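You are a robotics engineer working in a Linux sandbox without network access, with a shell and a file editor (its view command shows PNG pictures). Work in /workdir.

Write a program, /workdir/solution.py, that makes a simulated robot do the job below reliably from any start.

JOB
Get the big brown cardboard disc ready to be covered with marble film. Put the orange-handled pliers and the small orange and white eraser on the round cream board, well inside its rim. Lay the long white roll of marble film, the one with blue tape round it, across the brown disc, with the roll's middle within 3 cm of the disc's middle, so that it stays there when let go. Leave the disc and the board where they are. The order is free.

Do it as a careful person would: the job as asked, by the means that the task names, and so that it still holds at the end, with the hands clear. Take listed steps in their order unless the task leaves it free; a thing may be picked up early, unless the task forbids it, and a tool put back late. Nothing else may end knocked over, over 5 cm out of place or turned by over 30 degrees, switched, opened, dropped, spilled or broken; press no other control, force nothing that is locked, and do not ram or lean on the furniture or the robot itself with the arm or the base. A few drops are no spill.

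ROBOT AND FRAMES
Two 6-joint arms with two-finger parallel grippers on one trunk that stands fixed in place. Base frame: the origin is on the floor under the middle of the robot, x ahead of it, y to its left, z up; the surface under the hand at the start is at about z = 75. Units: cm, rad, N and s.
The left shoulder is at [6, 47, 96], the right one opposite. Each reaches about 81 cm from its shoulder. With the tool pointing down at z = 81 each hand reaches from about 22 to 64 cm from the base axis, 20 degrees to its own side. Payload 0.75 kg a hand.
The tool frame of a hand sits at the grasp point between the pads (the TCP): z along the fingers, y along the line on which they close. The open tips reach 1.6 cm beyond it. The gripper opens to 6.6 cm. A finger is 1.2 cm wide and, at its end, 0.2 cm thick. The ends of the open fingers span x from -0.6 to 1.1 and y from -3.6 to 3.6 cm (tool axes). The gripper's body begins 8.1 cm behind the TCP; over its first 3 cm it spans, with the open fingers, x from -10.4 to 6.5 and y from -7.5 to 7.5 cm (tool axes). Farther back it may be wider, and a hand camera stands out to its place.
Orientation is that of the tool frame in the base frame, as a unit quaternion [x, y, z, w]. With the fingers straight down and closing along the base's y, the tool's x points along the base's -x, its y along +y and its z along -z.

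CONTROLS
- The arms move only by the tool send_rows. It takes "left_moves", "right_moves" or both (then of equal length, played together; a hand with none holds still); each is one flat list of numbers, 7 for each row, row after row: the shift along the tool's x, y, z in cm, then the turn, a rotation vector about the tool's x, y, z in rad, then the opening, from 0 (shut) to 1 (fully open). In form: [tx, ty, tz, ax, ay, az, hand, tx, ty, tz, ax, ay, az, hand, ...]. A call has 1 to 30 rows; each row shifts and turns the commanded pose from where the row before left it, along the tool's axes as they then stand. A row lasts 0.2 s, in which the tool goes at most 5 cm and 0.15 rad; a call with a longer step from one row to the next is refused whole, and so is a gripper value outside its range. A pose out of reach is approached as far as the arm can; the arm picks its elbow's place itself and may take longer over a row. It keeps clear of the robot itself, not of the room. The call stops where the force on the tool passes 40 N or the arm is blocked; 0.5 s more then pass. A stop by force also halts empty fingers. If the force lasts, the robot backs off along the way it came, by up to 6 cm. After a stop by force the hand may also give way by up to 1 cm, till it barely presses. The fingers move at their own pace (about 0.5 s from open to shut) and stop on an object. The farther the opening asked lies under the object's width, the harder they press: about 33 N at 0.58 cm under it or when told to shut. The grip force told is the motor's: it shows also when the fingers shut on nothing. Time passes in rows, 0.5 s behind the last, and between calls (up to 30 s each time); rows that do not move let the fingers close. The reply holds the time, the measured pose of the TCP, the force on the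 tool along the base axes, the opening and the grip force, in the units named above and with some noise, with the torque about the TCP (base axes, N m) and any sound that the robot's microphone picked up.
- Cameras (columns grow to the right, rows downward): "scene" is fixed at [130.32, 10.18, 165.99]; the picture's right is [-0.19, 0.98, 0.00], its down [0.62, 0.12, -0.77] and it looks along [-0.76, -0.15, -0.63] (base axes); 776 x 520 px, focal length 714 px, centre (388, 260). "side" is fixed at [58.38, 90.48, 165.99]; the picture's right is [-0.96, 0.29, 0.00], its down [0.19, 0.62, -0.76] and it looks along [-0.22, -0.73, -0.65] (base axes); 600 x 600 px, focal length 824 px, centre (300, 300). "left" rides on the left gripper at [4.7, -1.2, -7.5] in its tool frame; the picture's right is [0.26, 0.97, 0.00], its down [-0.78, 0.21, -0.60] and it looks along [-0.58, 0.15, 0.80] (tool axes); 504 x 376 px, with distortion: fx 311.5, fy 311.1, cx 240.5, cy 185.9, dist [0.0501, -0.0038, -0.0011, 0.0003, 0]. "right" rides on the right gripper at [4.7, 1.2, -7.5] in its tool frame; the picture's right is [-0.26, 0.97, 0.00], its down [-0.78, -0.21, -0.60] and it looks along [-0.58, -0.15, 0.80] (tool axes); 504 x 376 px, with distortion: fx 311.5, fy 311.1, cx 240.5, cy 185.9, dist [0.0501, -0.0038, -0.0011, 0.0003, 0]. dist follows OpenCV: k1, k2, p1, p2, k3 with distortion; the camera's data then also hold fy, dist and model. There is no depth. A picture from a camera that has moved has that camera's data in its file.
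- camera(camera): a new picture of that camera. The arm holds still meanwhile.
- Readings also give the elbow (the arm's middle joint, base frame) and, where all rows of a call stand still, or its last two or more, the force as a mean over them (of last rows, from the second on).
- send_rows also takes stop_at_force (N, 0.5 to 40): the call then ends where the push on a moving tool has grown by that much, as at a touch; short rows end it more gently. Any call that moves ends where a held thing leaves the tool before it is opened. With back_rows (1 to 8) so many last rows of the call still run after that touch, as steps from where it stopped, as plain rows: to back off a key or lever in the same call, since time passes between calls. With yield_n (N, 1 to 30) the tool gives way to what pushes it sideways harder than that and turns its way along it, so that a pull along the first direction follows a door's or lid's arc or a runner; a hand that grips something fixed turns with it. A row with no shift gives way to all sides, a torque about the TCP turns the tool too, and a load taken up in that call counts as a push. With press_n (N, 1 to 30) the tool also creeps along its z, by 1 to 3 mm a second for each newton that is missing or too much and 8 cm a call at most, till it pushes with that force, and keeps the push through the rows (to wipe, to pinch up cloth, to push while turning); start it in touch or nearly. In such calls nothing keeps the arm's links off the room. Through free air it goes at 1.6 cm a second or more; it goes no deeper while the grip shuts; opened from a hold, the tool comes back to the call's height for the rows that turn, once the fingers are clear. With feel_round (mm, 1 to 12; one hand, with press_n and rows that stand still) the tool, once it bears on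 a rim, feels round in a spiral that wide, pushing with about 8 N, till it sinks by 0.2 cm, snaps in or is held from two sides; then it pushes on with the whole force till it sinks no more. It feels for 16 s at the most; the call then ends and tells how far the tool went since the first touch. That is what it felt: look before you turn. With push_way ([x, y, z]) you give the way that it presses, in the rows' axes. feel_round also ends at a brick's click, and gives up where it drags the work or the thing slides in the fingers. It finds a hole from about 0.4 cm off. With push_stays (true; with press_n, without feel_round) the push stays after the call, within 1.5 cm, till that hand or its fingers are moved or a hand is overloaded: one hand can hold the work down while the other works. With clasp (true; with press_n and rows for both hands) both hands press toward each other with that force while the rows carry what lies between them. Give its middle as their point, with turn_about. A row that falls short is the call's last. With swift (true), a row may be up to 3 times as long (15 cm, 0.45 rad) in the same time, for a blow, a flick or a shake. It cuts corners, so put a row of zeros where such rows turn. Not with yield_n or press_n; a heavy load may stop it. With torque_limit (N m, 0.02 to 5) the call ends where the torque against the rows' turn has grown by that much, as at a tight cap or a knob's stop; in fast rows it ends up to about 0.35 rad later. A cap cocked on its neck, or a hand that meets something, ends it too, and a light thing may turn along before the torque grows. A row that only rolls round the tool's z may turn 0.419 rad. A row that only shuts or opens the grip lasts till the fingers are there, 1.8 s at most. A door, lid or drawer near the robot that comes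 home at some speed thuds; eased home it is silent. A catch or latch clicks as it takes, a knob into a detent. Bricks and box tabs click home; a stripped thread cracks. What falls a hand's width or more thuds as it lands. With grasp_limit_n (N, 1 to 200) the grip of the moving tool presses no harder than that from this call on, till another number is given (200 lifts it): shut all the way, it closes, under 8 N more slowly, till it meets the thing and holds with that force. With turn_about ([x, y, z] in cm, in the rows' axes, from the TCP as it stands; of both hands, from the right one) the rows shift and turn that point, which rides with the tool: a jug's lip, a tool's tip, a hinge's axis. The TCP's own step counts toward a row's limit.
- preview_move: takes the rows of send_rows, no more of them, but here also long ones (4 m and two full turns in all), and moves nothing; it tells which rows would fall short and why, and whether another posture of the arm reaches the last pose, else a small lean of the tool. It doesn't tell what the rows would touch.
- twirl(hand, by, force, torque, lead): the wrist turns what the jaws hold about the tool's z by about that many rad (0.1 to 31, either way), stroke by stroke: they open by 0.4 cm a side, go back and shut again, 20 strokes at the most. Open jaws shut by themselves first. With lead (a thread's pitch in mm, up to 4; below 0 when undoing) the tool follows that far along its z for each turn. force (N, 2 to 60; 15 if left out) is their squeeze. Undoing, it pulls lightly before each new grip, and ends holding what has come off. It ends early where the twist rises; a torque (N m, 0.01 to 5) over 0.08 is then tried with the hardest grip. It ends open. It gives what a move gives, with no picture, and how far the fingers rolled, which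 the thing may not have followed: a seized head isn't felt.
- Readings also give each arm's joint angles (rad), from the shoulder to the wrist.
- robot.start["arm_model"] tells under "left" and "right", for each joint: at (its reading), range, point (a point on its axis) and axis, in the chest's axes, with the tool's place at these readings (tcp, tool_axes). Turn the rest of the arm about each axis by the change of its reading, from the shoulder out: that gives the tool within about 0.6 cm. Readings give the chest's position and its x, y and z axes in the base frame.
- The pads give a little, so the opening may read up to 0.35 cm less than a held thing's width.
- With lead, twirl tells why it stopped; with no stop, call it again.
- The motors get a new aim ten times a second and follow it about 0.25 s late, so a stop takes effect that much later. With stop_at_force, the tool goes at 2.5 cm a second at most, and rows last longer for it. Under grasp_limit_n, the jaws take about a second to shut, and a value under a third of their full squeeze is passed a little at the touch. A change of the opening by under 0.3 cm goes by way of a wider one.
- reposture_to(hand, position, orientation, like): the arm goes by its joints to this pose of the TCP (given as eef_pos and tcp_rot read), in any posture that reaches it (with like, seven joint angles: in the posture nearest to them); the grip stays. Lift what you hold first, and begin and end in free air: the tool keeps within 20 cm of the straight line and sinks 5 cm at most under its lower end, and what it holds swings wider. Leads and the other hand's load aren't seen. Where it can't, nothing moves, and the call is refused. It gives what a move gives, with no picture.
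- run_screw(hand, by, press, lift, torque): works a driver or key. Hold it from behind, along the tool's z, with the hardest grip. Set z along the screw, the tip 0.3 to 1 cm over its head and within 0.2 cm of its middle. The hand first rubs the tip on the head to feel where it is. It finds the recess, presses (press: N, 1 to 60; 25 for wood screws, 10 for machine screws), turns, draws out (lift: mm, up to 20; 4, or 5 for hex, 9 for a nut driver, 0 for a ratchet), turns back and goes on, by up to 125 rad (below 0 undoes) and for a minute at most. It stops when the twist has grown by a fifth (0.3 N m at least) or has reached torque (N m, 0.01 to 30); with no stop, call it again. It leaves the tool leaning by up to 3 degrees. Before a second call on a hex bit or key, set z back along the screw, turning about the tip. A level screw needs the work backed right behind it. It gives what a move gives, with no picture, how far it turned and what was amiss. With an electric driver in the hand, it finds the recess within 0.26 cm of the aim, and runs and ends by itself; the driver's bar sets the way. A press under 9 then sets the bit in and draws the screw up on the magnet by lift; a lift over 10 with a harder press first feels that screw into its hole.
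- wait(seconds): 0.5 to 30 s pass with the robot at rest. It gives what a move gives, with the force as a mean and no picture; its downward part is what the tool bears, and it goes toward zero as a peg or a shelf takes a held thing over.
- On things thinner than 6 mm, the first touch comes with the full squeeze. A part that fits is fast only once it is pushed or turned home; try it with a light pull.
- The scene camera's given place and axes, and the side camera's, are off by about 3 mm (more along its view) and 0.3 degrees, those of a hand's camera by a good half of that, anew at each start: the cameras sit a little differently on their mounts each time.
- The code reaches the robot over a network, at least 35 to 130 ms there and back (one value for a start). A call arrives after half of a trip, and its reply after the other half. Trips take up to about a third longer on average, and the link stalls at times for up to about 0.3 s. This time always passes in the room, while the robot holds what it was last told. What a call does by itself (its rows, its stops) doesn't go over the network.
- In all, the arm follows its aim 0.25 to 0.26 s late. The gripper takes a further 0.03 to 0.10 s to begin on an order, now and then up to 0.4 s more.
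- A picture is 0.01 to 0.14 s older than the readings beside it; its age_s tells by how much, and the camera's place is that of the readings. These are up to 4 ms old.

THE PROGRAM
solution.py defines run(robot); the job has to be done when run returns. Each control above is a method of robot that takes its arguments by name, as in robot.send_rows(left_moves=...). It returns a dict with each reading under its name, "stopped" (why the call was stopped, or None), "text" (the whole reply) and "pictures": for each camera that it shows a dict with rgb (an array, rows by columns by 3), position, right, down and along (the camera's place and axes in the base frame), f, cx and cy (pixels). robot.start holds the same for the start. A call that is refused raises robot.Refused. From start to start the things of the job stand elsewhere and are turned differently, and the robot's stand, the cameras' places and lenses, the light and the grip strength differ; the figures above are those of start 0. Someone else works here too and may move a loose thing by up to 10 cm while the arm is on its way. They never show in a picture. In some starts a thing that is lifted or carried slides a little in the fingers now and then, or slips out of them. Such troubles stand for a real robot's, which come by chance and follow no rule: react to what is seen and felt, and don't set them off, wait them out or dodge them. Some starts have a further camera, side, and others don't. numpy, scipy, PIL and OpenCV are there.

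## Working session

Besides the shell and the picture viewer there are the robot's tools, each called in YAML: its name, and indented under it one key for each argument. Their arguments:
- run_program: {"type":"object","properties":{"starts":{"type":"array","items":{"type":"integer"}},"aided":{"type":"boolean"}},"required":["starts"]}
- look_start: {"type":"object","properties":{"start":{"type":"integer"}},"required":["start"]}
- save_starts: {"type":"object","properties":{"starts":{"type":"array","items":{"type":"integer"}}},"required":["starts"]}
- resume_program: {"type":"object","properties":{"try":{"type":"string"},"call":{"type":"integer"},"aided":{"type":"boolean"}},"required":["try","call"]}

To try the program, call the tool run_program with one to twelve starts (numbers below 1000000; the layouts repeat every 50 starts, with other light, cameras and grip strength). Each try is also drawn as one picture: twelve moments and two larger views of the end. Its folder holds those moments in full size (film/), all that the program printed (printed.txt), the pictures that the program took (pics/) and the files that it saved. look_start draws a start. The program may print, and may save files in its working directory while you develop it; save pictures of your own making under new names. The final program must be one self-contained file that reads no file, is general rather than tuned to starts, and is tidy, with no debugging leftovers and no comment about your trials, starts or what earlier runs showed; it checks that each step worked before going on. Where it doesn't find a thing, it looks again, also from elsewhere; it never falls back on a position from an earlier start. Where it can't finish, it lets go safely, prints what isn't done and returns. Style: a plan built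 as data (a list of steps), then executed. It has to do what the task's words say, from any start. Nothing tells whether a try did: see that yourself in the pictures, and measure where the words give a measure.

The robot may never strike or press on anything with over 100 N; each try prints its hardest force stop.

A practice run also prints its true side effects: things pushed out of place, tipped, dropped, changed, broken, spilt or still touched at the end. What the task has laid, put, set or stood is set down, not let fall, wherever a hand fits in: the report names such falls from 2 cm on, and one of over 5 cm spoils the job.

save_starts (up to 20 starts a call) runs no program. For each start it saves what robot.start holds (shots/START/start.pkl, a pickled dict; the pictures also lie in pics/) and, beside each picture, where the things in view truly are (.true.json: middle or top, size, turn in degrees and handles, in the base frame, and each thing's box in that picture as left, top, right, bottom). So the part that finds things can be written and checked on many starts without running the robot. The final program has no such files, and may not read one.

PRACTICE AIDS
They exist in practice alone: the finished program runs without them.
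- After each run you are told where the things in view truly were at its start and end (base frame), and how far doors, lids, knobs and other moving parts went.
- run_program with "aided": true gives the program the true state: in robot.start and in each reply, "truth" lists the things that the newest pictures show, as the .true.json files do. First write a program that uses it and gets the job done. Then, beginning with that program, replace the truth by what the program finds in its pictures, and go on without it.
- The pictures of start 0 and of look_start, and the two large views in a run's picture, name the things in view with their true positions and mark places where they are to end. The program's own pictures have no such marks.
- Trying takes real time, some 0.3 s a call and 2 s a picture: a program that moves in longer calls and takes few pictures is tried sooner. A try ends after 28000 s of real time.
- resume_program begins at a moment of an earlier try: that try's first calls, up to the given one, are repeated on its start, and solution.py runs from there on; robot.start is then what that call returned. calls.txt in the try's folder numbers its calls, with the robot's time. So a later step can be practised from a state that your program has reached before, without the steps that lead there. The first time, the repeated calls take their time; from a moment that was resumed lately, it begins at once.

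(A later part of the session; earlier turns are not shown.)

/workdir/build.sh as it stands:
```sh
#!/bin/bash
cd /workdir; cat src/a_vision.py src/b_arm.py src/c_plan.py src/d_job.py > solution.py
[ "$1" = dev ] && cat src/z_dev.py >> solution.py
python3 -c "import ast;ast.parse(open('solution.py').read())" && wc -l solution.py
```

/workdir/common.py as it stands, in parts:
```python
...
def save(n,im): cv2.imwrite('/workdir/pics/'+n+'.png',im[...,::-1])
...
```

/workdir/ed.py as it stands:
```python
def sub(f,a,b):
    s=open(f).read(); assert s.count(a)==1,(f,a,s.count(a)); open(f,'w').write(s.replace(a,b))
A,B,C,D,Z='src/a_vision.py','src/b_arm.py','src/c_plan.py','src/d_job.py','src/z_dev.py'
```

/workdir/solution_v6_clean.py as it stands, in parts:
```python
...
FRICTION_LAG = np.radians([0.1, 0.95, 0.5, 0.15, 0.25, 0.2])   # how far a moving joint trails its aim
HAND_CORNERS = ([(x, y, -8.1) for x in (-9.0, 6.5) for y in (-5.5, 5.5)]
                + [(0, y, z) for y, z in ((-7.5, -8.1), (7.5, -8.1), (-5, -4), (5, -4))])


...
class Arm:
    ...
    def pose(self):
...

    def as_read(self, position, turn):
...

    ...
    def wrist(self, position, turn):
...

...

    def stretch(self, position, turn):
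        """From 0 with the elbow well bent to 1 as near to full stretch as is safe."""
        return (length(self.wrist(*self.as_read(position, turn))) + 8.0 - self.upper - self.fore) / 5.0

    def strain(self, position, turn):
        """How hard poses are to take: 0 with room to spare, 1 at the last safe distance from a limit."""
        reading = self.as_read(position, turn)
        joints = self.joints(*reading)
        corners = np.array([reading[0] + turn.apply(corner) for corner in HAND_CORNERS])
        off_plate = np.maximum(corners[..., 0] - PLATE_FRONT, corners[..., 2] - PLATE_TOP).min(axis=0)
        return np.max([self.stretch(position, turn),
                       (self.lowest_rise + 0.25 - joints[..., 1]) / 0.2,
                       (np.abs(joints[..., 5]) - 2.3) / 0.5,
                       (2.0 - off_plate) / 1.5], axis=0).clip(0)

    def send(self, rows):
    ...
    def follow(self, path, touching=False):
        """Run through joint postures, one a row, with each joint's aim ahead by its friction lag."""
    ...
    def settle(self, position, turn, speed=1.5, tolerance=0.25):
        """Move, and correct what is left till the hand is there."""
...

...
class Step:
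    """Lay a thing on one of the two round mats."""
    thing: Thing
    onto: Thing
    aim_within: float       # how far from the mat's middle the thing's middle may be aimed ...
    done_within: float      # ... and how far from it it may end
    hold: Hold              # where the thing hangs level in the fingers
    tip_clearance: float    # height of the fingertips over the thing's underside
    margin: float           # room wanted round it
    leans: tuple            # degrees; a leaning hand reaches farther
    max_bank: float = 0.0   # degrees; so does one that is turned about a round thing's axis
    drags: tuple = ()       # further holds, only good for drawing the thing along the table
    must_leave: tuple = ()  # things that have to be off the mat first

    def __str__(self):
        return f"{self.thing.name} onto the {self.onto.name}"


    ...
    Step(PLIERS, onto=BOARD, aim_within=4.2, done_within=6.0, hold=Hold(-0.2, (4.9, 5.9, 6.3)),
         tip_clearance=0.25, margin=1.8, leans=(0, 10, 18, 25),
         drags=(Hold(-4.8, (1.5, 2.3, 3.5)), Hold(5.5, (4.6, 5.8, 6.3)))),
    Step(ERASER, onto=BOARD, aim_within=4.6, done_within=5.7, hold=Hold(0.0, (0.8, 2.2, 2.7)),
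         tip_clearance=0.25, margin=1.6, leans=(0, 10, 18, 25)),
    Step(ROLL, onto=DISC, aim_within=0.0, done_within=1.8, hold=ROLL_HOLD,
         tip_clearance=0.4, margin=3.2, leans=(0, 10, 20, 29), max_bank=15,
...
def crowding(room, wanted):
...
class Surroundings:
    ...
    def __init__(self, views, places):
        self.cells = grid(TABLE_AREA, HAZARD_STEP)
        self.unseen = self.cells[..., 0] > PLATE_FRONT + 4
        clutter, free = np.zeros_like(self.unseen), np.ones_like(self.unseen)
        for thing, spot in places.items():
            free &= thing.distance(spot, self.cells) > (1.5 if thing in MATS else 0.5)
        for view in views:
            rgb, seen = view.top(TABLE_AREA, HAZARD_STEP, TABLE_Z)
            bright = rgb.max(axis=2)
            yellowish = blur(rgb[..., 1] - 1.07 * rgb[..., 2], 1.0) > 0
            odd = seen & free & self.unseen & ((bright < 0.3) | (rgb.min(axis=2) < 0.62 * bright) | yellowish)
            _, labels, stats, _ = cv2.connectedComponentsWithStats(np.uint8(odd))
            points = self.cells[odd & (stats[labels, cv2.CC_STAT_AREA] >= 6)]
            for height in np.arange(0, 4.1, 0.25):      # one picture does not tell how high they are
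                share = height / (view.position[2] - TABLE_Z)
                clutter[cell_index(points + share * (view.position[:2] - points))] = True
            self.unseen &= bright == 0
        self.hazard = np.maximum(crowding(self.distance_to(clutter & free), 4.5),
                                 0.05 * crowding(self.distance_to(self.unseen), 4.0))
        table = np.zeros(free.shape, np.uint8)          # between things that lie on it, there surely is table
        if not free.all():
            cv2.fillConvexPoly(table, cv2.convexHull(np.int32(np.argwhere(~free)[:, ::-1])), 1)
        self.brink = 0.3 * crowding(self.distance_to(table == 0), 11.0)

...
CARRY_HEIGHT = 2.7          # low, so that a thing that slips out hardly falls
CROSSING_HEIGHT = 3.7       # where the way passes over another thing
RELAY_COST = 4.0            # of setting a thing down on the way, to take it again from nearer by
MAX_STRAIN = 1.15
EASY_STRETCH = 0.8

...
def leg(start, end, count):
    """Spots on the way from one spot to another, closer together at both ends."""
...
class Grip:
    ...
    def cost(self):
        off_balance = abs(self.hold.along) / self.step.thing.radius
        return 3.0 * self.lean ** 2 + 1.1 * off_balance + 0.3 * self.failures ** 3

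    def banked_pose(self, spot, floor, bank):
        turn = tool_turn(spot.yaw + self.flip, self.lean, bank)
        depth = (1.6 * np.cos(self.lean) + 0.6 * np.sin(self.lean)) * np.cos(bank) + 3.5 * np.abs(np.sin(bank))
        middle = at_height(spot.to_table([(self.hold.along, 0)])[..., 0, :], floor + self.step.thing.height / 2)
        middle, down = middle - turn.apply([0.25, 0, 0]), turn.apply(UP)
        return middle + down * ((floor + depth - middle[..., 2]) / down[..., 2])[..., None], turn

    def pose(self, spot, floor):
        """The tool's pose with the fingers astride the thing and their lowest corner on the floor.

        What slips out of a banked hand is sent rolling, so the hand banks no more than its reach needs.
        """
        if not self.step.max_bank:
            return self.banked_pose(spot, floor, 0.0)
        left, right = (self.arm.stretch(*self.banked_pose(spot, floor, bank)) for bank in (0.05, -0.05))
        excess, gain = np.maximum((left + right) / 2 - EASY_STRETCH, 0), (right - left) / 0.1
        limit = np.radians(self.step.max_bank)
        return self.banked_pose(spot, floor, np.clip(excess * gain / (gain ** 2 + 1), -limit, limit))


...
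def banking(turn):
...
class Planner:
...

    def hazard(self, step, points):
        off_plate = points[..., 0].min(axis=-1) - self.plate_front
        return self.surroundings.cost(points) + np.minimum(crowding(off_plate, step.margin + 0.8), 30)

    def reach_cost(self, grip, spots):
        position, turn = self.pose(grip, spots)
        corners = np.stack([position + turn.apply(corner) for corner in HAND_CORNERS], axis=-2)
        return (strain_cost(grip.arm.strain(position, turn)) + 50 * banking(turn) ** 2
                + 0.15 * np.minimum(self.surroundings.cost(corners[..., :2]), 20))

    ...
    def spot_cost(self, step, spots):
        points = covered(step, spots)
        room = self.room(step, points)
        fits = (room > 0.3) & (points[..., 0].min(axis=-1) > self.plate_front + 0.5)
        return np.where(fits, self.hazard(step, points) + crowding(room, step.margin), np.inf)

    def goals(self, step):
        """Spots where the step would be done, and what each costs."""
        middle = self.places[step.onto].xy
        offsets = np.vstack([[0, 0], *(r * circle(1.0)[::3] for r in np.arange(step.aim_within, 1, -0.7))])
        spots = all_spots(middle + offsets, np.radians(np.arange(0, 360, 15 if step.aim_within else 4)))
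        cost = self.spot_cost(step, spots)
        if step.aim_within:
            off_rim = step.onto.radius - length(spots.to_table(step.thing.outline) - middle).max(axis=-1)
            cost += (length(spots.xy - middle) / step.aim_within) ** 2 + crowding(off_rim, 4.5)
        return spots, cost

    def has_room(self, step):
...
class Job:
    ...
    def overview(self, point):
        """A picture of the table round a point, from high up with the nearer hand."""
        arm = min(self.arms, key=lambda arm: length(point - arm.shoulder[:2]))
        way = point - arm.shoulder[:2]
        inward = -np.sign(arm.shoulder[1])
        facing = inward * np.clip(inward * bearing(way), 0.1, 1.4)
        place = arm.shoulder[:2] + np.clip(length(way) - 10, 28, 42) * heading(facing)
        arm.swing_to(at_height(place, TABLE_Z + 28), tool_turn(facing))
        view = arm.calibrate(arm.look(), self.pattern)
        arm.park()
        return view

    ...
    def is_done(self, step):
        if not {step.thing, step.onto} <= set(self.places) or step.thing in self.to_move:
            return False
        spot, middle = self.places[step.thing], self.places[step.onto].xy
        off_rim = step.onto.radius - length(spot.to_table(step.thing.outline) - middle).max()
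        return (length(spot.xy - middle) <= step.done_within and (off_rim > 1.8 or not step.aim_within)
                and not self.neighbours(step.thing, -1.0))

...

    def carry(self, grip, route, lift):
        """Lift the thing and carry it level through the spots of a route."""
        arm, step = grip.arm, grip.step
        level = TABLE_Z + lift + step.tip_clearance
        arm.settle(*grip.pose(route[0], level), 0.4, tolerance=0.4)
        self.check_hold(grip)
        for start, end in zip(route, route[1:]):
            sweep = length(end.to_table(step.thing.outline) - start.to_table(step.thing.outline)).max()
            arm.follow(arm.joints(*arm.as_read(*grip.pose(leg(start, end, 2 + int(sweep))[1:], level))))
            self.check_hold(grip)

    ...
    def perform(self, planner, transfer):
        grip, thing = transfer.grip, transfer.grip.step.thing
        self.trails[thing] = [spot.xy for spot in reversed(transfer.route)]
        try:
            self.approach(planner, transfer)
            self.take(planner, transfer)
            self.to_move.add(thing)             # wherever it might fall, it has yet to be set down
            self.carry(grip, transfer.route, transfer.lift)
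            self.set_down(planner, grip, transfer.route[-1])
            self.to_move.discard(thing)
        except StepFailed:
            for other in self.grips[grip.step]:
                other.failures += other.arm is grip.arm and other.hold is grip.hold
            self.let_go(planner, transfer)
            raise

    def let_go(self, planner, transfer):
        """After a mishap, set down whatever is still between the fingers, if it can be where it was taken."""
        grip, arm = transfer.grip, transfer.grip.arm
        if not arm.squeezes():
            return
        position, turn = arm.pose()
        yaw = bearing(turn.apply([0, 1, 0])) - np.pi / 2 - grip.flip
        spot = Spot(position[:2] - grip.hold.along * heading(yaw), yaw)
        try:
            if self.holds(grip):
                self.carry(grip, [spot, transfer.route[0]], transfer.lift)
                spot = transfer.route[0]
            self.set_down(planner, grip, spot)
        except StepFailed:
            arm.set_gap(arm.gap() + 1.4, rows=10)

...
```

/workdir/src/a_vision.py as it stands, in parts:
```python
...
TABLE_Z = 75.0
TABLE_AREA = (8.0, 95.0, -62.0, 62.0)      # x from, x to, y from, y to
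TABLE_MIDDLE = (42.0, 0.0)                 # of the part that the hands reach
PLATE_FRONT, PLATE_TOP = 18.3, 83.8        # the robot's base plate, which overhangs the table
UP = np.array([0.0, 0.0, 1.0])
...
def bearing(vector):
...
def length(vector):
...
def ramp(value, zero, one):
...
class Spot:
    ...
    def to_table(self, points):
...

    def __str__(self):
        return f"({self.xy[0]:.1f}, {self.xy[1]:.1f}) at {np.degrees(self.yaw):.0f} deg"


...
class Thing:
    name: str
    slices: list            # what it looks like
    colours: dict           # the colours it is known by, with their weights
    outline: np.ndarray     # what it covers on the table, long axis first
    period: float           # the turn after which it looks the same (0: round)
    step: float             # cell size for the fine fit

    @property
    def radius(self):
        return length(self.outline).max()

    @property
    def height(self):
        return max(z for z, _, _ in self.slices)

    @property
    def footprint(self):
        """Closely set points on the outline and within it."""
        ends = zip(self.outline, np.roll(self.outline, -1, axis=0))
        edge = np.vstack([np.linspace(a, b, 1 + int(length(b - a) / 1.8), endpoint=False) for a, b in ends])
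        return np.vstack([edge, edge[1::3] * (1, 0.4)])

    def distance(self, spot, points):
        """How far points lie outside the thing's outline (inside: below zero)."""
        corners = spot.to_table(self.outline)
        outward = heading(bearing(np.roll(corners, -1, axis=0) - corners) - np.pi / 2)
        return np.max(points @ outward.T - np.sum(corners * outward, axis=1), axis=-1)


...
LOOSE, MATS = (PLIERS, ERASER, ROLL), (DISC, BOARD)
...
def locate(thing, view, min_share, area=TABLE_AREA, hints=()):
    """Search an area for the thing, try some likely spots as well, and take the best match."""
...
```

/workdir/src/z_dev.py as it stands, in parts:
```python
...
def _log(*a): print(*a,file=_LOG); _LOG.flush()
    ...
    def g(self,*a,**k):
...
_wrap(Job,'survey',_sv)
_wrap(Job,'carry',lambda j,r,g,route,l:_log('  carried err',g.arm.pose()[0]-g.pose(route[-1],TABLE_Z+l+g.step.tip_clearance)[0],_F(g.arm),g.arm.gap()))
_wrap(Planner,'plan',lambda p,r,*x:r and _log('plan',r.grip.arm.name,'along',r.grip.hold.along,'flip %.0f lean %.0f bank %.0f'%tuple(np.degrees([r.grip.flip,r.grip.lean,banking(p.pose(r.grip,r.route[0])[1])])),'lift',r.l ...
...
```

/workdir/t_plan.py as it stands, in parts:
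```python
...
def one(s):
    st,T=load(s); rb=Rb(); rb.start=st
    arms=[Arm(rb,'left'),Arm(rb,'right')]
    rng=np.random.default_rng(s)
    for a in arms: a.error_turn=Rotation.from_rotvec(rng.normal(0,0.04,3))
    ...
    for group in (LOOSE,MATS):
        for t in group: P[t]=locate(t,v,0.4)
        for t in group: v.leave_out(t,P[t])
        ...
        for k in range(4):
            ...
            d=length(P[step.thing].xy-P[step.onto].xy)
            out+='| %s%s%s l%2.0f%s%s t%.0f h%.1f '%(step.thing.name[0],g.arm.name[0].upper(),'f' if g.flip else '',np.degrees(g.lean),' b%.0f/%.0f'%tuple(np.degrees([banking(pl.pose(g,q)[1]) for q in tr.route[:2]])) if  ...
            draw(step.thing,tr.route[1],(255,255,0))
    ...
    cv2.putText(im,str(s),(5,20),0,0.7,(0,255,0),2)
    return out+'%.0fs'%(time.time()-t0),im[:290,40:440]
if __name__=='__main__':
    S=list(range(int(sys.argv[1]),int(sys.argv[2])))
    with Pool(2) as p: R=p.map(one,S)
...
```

View /workdir/pics/sh.png

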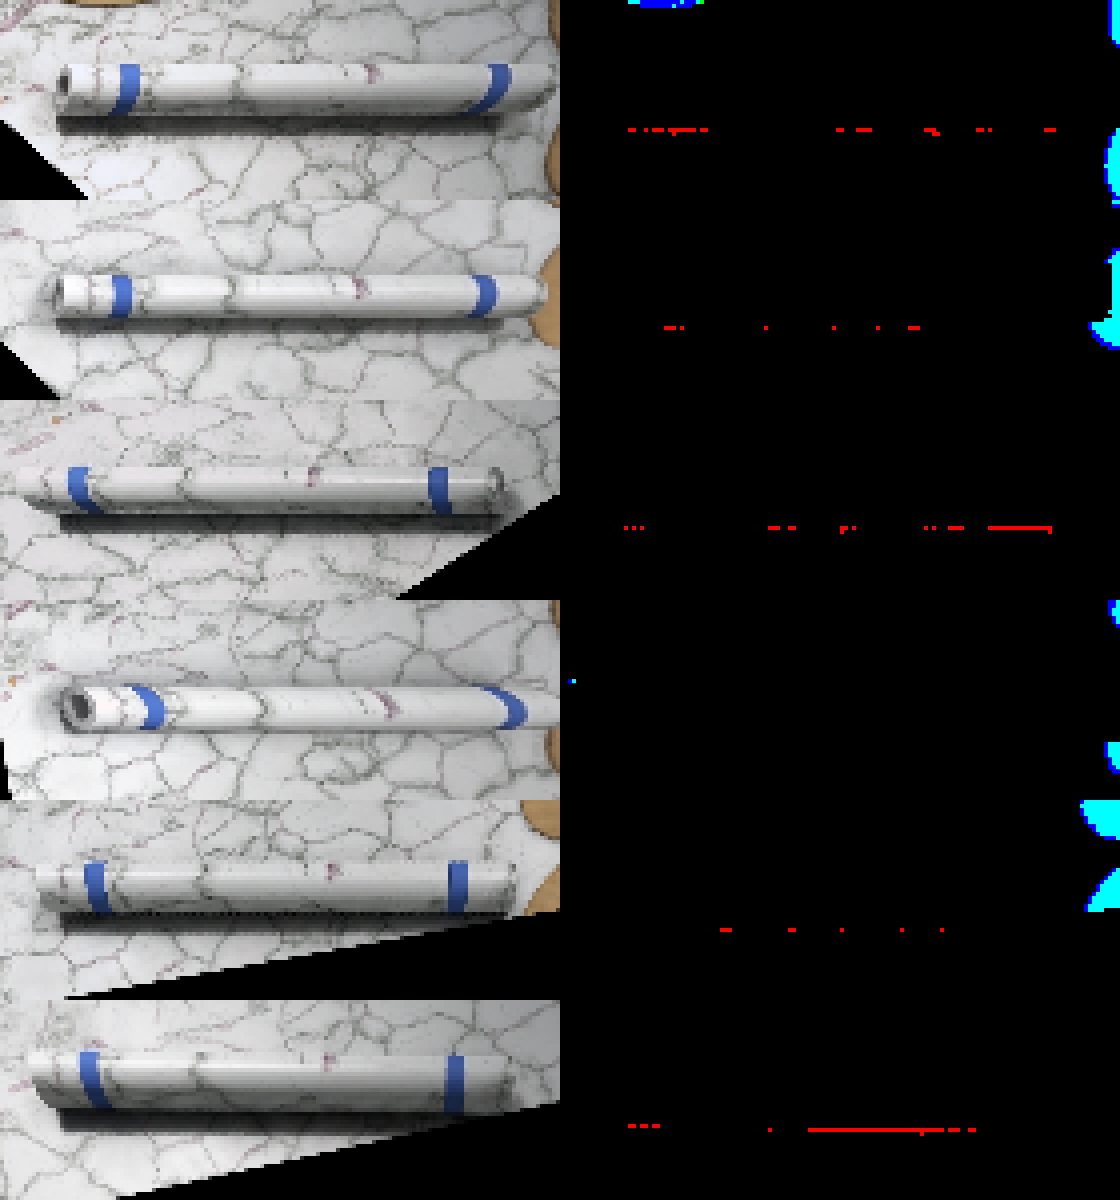

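```bash
cd /workdir && python3 - <<'E'
from ed import *
sub(A,'TABLE_AREA = (8.0, 95.0, -62.0, 62.0) ','TABLE_AREA = (8.0, 95.0, -72.0, 72.0) ')
sub(B,'''HAND_CORNERS = ([(x, y, -8.1) for x in (-9.0, 6.5) for y in (-5.5, 5.5)]
                + [(0, y, z) for y, z in ((-7.5, -8.1), (7.5, -8.1), (-5, -4), (5, -4))])
''','''HAND_CORNERS = [*product((-9.0, 6.5), (-5.5, 5.5), [-8.1]), *product([0], (-7.5, 7.5), [-8.1]),
                *product((-1.9, 1.9), (-5.2, 5.2), [-4.0])]
''')
sub(B,'''    def stretch(self, position, turn):
        """From 0 with the elbow well bent to 1 as near to full stretch as is safe."""
        return (length(self.wrist(*self.as_read(position, turn))) + 8.0 - self.upper - self.fore) / 5.0

    def strain(self, position, turn):
        """How hard poses are to take: 0 with room to spare, 1 at the last safe distance from a limit."""
        reading = self.as_read(position, turn)
        joints = self.joints(*reading)
        corners = np.array([reading[0] + turn.apply(corner) for corner in HAND_CORNERS])
        off_plate = np.maximum(corners[..., 0] - PLATE_FRONT, corners[..., 2] - PLATE_TOP).min(axis=0)
        return np.max([self.stretch(position, turn),
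                       (self.lowest_rise + 0.25 - joints[..., 1]) / 0.2,
                       (np.abs(joints[..., 5]) - 2.3) / 0.5,
                       (2.0 - off_plate) / 1.5], axis=0).clip(0)
''','''    def tightness(self, position, turn):
        """From 0 with room to spare to 1 as near to full stretch, or to the base plate, as is safe."""
        reading = self.as_read(position, turn)
        corners = np.array([reading[0] + turn.apply(corner) for corner in HAND_CORNERS])
        off_plate = np.maximum(corners[..., 0] - PLATE_FRONT, corners[..., 2] - PLATE_TOP).min(axis=0)
        off_stretch = self.upper + self.fore - length(self.wrist(*reading))
        return np.maximum((8.0 - off_stretch) / 5.0, (1.8 - off_plate) / 1.5)

    def strain(self, position, turn):
        """How hard poses are to take: 0 with room to spare, 1 at the last safe distance from a limit."""
        joints = self.joints(*self.as_read(position, turn))
        return np.max([self.tightness(position, turn),
                       (self.lowest_rise + 0.25 - joints[..., 1]) / 0.2,
                       (np.abs(joints[..., 5]) - 2.3) / 0.5], axis=0).clip(0)
''')
sub(C,'''    leans: tuple            # degrees; a leaning hand reaches farther
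    max_bank: float = 0.0   # degrees; so does one that is turned about a round thing's axis
''','''    leans: tuple            # degrees; a leaning hand reaches farther out, or nearer to the base plate
    max_bank: float = 0.0   # degrees; so does one that is turned about a round thing's axis
''')
sub(C,'''    def __str__(self):
        return f"{self.thing.name} onto''','''    @property
    def within_rim(self):
        return self.thing.radius < self.onto.radius

    def __str__(self):
        return f"{self.thing.name} onto''')
sub(C,'tip_clearance=0.25, margin=1.8, leans=(0, 10, 18, 25),','tip_clearance=0.25, margin=1.8, leans=(0, 10, 18, 25, -15, -30),')
sub(C,'tip_clearance=0.25, margin=1.6, leans=(0, 10, 18, 25)),','tip_clearance=0.25, margin=1.6, leans=(0, 10, 18, 25, -15, -30)),')
sub(C,'aim_within=0.0, done_within=1.8,','aim_within=1.2, done_within=2.0,')
sub(C,'''            free &= thing.distance(spot, self.cells) > (1.5 if thing in MATS else 0.5)
''','''            free &= thing.distance(spot, self.cells) > 1.4       # clear of its shadow
''')
sub(C,'''CROSSING_HEIGHT = 3.7       # where the way passes over another thing
''','''CROSSING_HEIGHT = 3.7       # where the way passes over another thing
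DUCKING_HEIGHT = 0.9        # while a part of the thing is under the base plate
''')
sub(C,'EASY_STRETCH = 0.8','EASY_STRAIN = 0.8')
sub(C,'''        return 3.0 * self.lean ** 2 + 1.1 * off_balance''','''        leaning = (3.0 if self.lean > 0 else 30.0) * self.lean ** 2       # leant back, the hand's body hangs low
        return leaning + 1.1 * off_balance''')
sub(C,'''        depth = (1.6 * np.cos(self.lean) + 0.6 * np.sin(self.lean)) * np.cos(bank) + 3.5 * np.abs(np.sin(bank))
''','''        depth = (1.6 * np.cos(self.lean) + 0.6 * np.sin(abs(self.lean))) * np.cos(bank) + 3.5 * np.abs(np.sin(bank))
''')
sub(C,'''(self.arm.stretch(*self.banked_pose(spot, floor, bank)) for bank in (0.05, -0.05))
        excess, gain = np.maximum((left + right) / 2 - EASY_STRETCH, 0)''','''(self.arm.tightness(*self.banked_pose(spot, floor, bank)) for bank in (0.05, -0.05))
        excess, gain = np.maximum((left + right) / 2 - EASY_STRAIN, 0)''')
sub(C,'''    def hazard(self, step, points):
        off_plate = points[..., 0].min(axis=-1) - self.plate_front
        return self.surroundings.cost(points) + np.minimum(crowding(off_plate, step.margin + 0.8), 30)
''','''    def off_plate(self, points):
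        return points[..., 0].min(axis=-1) - self.plate_front

    def hazard(self, step, points):
        return self.surroundings.cost(points) + np.minimum(crowding(self.off_plate(points), step.margin + 0.8), 30)

    def carried_pose(self, grip, spots, lift):
        clear = ramp(self.off_plate(spots.to_table(grip.step.thing.outline)), 0.3, 1.5)
        return grip.pose(spots, TABLE_Z + grip.step.tip_clearance + clear * lift + (1 - clear) * DUCKING_HEIGHT)
''')
sub(C,'''        fits = (room > 0.3) & (points[..., 0].min(axis=-1) > self.plate_front + 0.5)
''','''        fits = (room > 0.3) & (self.off_plate(points) > 0.5)
''')
sub(C,'''15 if step.aim_within else 4)))
        cost = self.spot_cost(step, spots)
        if step.aim_within:
            off_rim = step.onto.radius - length(spots.to_table(step.thing.outline) - middle).max(axis=-1)
            cost += (length(spots.xy - middle) / step.aim_within) ** 2 + crowding(off_rim, 4.5)
        return spots, cost
''','''15 if step.within_rim else 4)))
        off_middle = (length(spots.xy - middle) / step.aim_within) ** 2
        off_rim = step.onto.radius - length(spots.to_table(step.thing.outline) - middle).max(axis=-1)
        cost = off_middle + crowding(off_rim, 4.5) if step.within_rim else 5 * off_middle
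        return spots, cost + self.spot_cost(step, spots)
''')
sub(C,'''            position, turn = self.pose(grip, spots)
            strain = grip.arm.strain(position + lift * UP, turn)
''','''            position, turn = self.carried_pose(grip, spots, lift)
            strain = grip.arm.strain(position, turn)
''')
sub(D,'(off_rim > 1.8 or not step.aim_within)','(off_rim > 1.8 or not step.within_rim)')
sub(D,'np.clip(inward * bearing(way), 0.1, 1.4)','np.clip(inward * bearing(way), -0.5, 1.4)')
sub(D,'''    def carry(self, grip, route, lift):
        """Lift the thing and carry it level through the spots of a route."""
        arm, step = grip.arm, grip.step
        level = TABLE_Z + lift + step.tip_clearance
        arm.settle(*grip.pose(route[0], level), 0.4, tolerance=0.4)
''','''    def carry(self, planner, grip, route, lift):
        """Lift the thing and carry it through the spots of a route."""
        arm, step = grip.arm, grip.step
        arm.settle(*planner.carried_pose(grip, route[0], lift), 0.4, tolerance=0.4)
''')
sub(D,'''            arm.follow(arm.joints(*arm.as_read(*grip.pose(leg(start, end, 2 + int(sweep))[1:], level))))
''','''            poses = planner.carried_pose(grip, leg(start, end, 2 + int(sweep))[1:], lift)
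            arm.follow(arm.joints(*arm.as_read(*poses)))
''')
sub(D,'self.carry(grip, transfer.route, transfer.lift)','self.carry(planner, grip, transfer.route, transfer.lift)')
sub(D,'self.carry(grip, [spot, transfer.route[0]], transfer.lift)','self.carry(planner, grip, [spot, transfer.route[0]], transfer.lift)')
sub(Z,"lambda j,r,g,route,l:_log('  carried err',g.arm.pose()[0]-g.pose(route[-1],TABLE_Z+l+g.step.tip_clearance)[0]","lambda j,r,p,g,route,l:_log('  carried err',g.arm.pose()[0]-p.carried_pose(g,route[-1],l)[0]")
s=open('t_plan.py').read()
s=s.replace("S=list(range(int(sys.argv[1]),int(sys.argv[2])))","S=list(range(int(sys.argv[1]),int(sys.argv[2]))) if len(sys.argv)==3 else [int(a) for a in sys.argv[1].split(',')]")
s=s.replace("locate(t,v,0.4)","locate(t,v,0.15)").replace("im[:290,40:440]","im[:290,10:500]").replace("' b%.0f/%.0f'%tuple(np.degrees([banking(pl.pose(g,q)[1]) for q in tr.route[:2]]))","' b%.0f/%.0f'%tuple(np.degrees([banking(pl.pose(g,q)[1]) for q in tr.route[::2]]))")
s+="    if len(ims)<=6: save('plan',np.vstack(ims))\n"
open('t_plan.py','w').write(s)
E
./build.sh dev && timeout 500 python3 t_plan.py 46,43,22,44
```

```text
1387 solution.py
46  NONE NONE| fR l 0 b0/0 t0 h2.7 | fR l 0 b0/0 t10 h2.7 | fR l 0 b0/0 t10 h2.7 | fR l 0 b0/0 t10 h2.7 19s
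43 | pR l18 t20 h3.7 | pLf l25 t5 h2.7 d2.8 | eR l25 t20 h2.7 | eLf l25 t8 h2.7 d4.6 | fR l29 b0/0 t27 h3.7 d0.0 23s
22 | pR l 0 t40 h3.7 | pLf l18 t5 h2.7 d2.8 | eR l10 t60 h2.7 | eL l25 t62 h3.7 d4.6 | fR l20 b0/0 t55 h2.7 d0.0 29s
44 | pR l25 t0 h3.7 | pLf l 0 t29 h2.7 d4.2 | eR l25 t18 h2.7 d4.6 | fR l20 b0/0 a-18 t20 h2.7 | fR l20 b0/0 t6 h2.7 d0.0 31s
```

View /workdir/pics/plan.png

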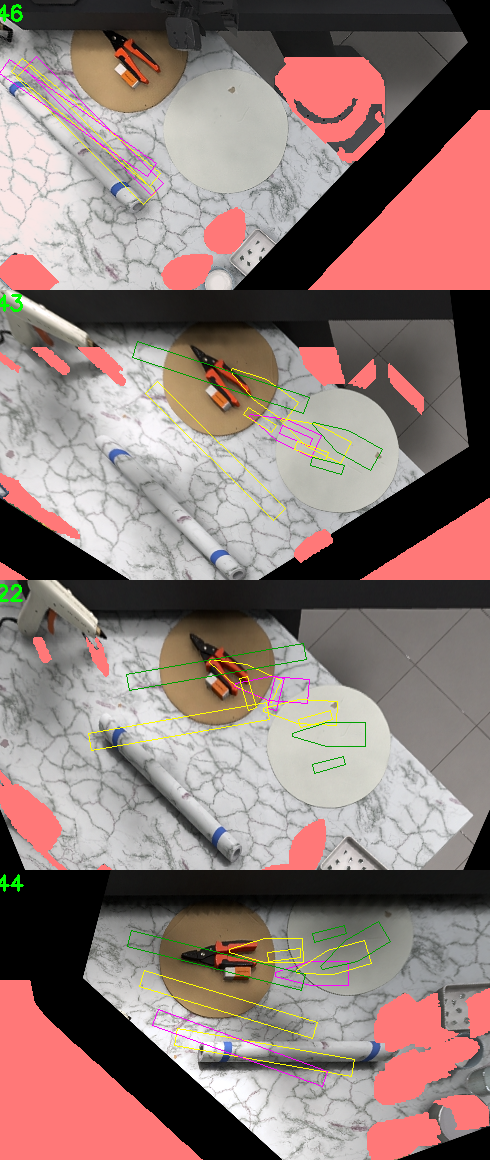

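```bash
cd /workdir && wc -l src/*.py && cat src/b_arm.py
```

```text
  429 src/a_vision.py
  231 src/b_arm.py
  392 src/c_plan.py
  283 src/d_job.py
   55 src/x_exp1.py
   25 src/x_exp2.py
   27 src/x_exp3.py
   15 src/x_exp4.py
    8 src/x_watch.py
   52 src/z_dev.py
 1517 total


# ---------------------------------------------------------------- the arms

class StepFailed(Exception):
    """A step did not work; the executor makes the hands safe, looks again and retries."""


FULL_GAP = 6.6
DOWN = Rotation.from_quat([0, 1, 0, 0])
WRIST_TO_TOOL = Rotation.from_matrix([[0, 0, 1], [0, 1, 0], [-1, 0, 0]])
FRICTION_LAG = np.radians([0.1, 0.95, 0.5, 0.15, 0.25, 0.2])   # how far a moving joint trails its aim
HAND_CORNERS = [*product((-9.0, 6.5), (-5.5, 5.5), [-8.1]), *product([0], (-7.5, 7.5), [-8.1]),
                *product((-1.9, 1.9), (-5.2, 5.2), [-4.0])]


def stacked(*columns):
    return np.stack(np.broadcast_arrays(*columns), axis=-1)


def tool_turn(facing, lean=0.0, bank=0.0):
    """Fingers down with the camera facing a heading, leant that way and banked to its left."""
    return Rotation.from_euler("ZXY", stacked(facing, bank, -lean)) * DOWN


class Arm:
    """One arm.  Poses are true ones in the scene's frame unless they are called readings."""

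    def __init__(self, robot, name):
        self.robot, self.name, self.reply = robot, name, robot.start
        model = robot.start["arm_model"][name]
        points = np.array(model["point"])
        upper = points[3] - points[1]
        self.shoulder = points[1] + robot.start["chest position"]
        self.upper, self.fore = length(upper), length(points[5] - points[3])
        self.hand = length(model["tcp"] - points[5])
        self.lowest_rise = np.arcsin(upper[2] / self.upper) + model["at"][1] - model["range"][1][1]
        self.error_turn, self.error_shift = Rotation.identity(), np.zeros(3)
        self.lag, self.opening = FRICTION_LAG, 1.0
        self.fingers = View(robot.start["pictures"][name]).black
        self.parking = self.choose_parking(np.array(robot.start["pictures"]["scene"]["position"]))
        self.restart()

    def restart(self):
        """Take the measured pose as the commanded one."""
        self.aim = self.reading()
        self.posture = self.joints(*self.aim)
        self.way, self.sag = np.zeros(6), np.zeros(6)

    def reading(self):
        return (np.array(self.reply[self.name + "_eef_pos"], float),
                Rotation.from_quat(self.reply[self.name + "_tcp_rot"]))

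    def pose(self):
        position, turn = self.reading()
        return position + self.error_shift, self.error_turn * turn

    def as_read(self, position, turn):
        return position - self.error_shift, self.error_turn.inv() * turn

    def gap(self):
        return self.reply[self.name + "_finger_gap"]

    def squeezes(self):
        return self.gap() > self.opening * FULL_GAP + 0.35

    def wrist(self, position, turn):
        return position - self.hand * turn.apply(UP) - self.shoulder

    def joints(self, position, turn):
        """Swing, rise of the upper arm, bend of the elbow and the three wrist angles."""
        wrist = self.wrist(position, turn)
        span = np.clip(length(wrist), 5.0, self.upper + self.fore - 1e-3)
        rise = (np.arcsin(wrist[..., 2] / length(wrist))
                + np.arccos((self.upper ** 2 + span ** 2 - self.fore ** 2) / (2 * self.upper * span)))
        bend = np.arccos((span ** 2 - self.upper ** 2 - self.fore ** 2) / (2 * self.upper * self.fore))
        forearm = Rotation.from_euler("ZY", stacked(bearing(wrist), bend - rise))
        return np.hstack([stacked(bearing(wrist), rise, bend),
                          (forearm.inv() * turn * WRIST_TO_TOOL.inv()).as_euler("XYX")])

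    def place_of(self, joints):
        swing, rise, bend = joints[:3]
        upper = Rotation.from_euler("ZY", [swing, -rise])
        forearm = Rotation.from_euler("ZY", [swing, bend - rise])
        turn = forearm * Rotation.from_euler("XYX", joints[3:]) * WRIST_TO_TOOL
        return (self.shoulder + upper.apply([self.upper, 0, 0]) + forearm.apply([self.fore, 0, 0])
                + self.hand * turn.apply(UP)), turn

    def tightness(self, position, turn):
        """From 0 with room to spare to 1 as near to full stretch, or to the base plate, as is safe."""
        reading = self.as_read(position, turn)
        corners = np.array([reading[0] + turn.apply(corner) for corner in HAND_CORNERS])
        off_plate = np.maximum(corners[..., 0] - PLATE_FRONT, corners[..., 2] - PLATE_TOP).min(axis=0)
        off_stretch = self.upper + self.fore - length(self.wrist(*reading))
        return np.maximum((8.0 - off_stretch) / 5.0, (1.8 - off_plate) / 1.5)

    def strain(self, position, turn):
        """How hard poses are to take: 0 with room to spare, 1 at the last safe distance from a limit."""
        joints = self.joints(*self.as_read(position, turn))
        return np.max([self.tightness(position, turn),
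                       (self.lowest_rise + 0.25 - joints[..., 1]) / 0.2,
                       (np.abs(joints[..., 5]) - 2.3) / 0.5], axis=0).clip(0)

    def send(self, rows):
        for first in range(0, len(rows), 30):
            flat = [float(value) for row in rows[first:first + 30] for value in row]
            try:
                self.reply = self.robot.send_rows(**{self.name + "_moves": flat})
            except self.robot.Refused as refusal:
                self.restart()
                raise StepFailed(f"a move of the {self.name} arm was refused: {refusal}")
            if self.reply["stopped"]:
                self.restart()
                raise StepFailed(f"the {self.name} arm was stopped: {self.reply['stopped']}")

    def follow(self, path, touching=False):
        """Run through joint postures, one a row, with each joint's aim ahead by its friction lag."""
        rows, old_way = [], self.way
        mark = self.posture if touching else self.joints(*self.reading())
        for joints in path:
            moved = np.abs(joints - mark) > 0.0015
            self.way = np.where(moved, np.sign(joints - mark), self.way)
            mark = np.where(moved, joints, mark)
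            position, turn = self.place_of(joints + self.sag + self.way * self.lag)
            shift, spin = position - self.aim[0], (self.aim[1].inv() * turn).as_rotvec()
            parts = 1 + int(max(length(shift) / 4.8, length(spin) / 0.145))
            for part in range(parts):
                axes = self.aim[1] * Rotation.from_rotvec(spin * part / parts)
                rows.append([*axes.inv().apply(shift / parts), *(spin / parts), self.opening])
            self.aim, self.posture = (position, turn), joints
        self.send(rows)
        if not touching:
            miss = wrap(self.posture - self.joints(*self.reading()))
            lead = self.sag + self.way * self.lag + miss
            self.lag = np.clip(self.lag + 0.3 * miss * self.way * (self.way * old_way < 0),
                               0.6 * FRICTION_LAG, 1.5 * FRICTION_LAG)
            self.sag = np.clip(lead - self.way * self.lag, -0.07, 0.07)

    def move(self, position, turn, speed=1.5, touching=False):
        """A straight move, at so many cm a row."""
        start, start_turn = self.place_of(self.posture) if touching else self.reading()
        end, end_turn = self.as_read(position, turn)
        spin = (start_turn.inv() * end_turn).as_rotvec()
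        count = 1 + int(max(length(end - start), 25 * length(spin)) / speed)
        share = np.arange(1, count + 1)[:, None] / count
        self.follow(self.joints(start + (end - start) * share,
                                start_turn * Rotation.from_rotvec(spin * share)), touching)

    def rise(self, height, speed):
        position, turn = self.pose()
        self.move(position + height * UP, turn, speed)

    def ease_up(self, height):
        """Come just clear of a surface that the hand bears on; a small rise is apt to stick or to jump."""
        position, turn = self.pose()
        for _ in range(6):
            self.move(position + height * UP, turn)
            if 0.5 * height < self.pose()[0][2] - position[2] < height + 0.25:
                break

    def settle(self, position, turn, speed=1.5, tolerance=0.25):
        """Move, and correct what is left till the hand is there."""
        for _ in range(3):
            self.move(position, turn, speed)
            here, here_turn = self.pose()
            if length(here - position) < tolerance and (here_turn.inv() * turn).magnitude() < 0.02:
                break

    def swing_to(self, position, turn):
        """A move by the joints, for free air."""
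        start, end = self.joints(*self.reading()), self.joints(*self.as_read(position, turn))
        count = 1 + int(np.max(np.abs(end - start) / [0.07, 0.1, 0.1, 0.1, 0.1, 0.11]))
        self.follow(np.linspace(start, end, count + 1)[1:])

    def touch_down(self, position, turn, start):
        """Sink in small steps till the hand bears on something; tells how far above the aim that was.

        Friction alone can raise the force or hold the hand back, but not both at once.
        """
        least = np.full(2, np.inf)
        for height in np.arange(start, -1.6, -0.25):
            self.move(position + height * UP, turn, touching=height < start)
            above = self.pose()[0][2] - position[2]
            felt = np.array([above - height, self.reply[self.name + "_ft_force"][2]])
            least = np.minimum(least, felt)
            behind, push = felt - least
            if behind > 0.2 and push > 3.0 and behind * push > 2.0:
                break
        return above

    def set_gap(self, gap, rows=1):
        """Open or shut the fingers, evenly over so many rows."""
        start, self.opening = self.gap() / FULL_GAP, float(np.clip(gap / FULL_GAP, 0, 1))
        self.send([[0] * 6 + [v] for v in np.linspace(start, self.opening, rows + 1)[1:].clip(0, 1)])

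    def placed(self, picture):
        """A picture from the hand's camera, with the camera where it truly is."""
        view, tcp = View(picture, self.fingers), self.reading()[0]
        view.axes = self.error_turn.as_matrix() @ view.axes
        view.position = tcp + self.error_turn.apply(view.position - tcp) + self.error_shift
        return view

    def look(self):
        return self.placed(self.robot.camera(camera=self.name)["pictures"][self.name])

    def calibrate(self, view, pattern, doubt_shift=0.3):
        """Renew the hand's true pose from the marble in its view, if there is enough of it."""
        fix = register(view, pattern, self.pose()[0], 0.05, doubt_shift)
        if fix:
            self.error_turn, self.error_shift = fix[0] * self.error_turn, self.error_shift + fix[1]
        return view

    def choose_parking(self, eye):
        """A pose over the robot's own base, or out to the side if that hides less of the table from an eye."""
        def clearance(pose):
            hand = pose[0] + np.outer((0, 8, 16), UP)
            hidden = eye + (hand - eye) * (eye[2] - TABLE_Z) / (eye[2] - hand[:, 2:])
            return min(length(hidden[:, :2] - TABLE_MIDDLE).min(), 45)

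        facings = -np.sign(self.shoulder[1]) * np.radians([85, -28])
        return max([(at_height(self.shoulder[:2] + reach * heading(facing), TABLE_Z + 29), tool_turn(facing))
                    for reach, facing in zip((25, 36), facings)], key=clearance)

    def park(self):
        """Rise, then tuck the hand away, out of the scene camera's sight."""
        position, turn = self.pose()
        if position[2] < TABLE_Z + 11:
            self.rise(3.0, 0.6)
            self.move(position + 5.0 * UP - 7.0 * turn.apply(UP), turn)
        if length(position - self.parking[0]) > 4:
            self.swing_to(*self.parking)
```

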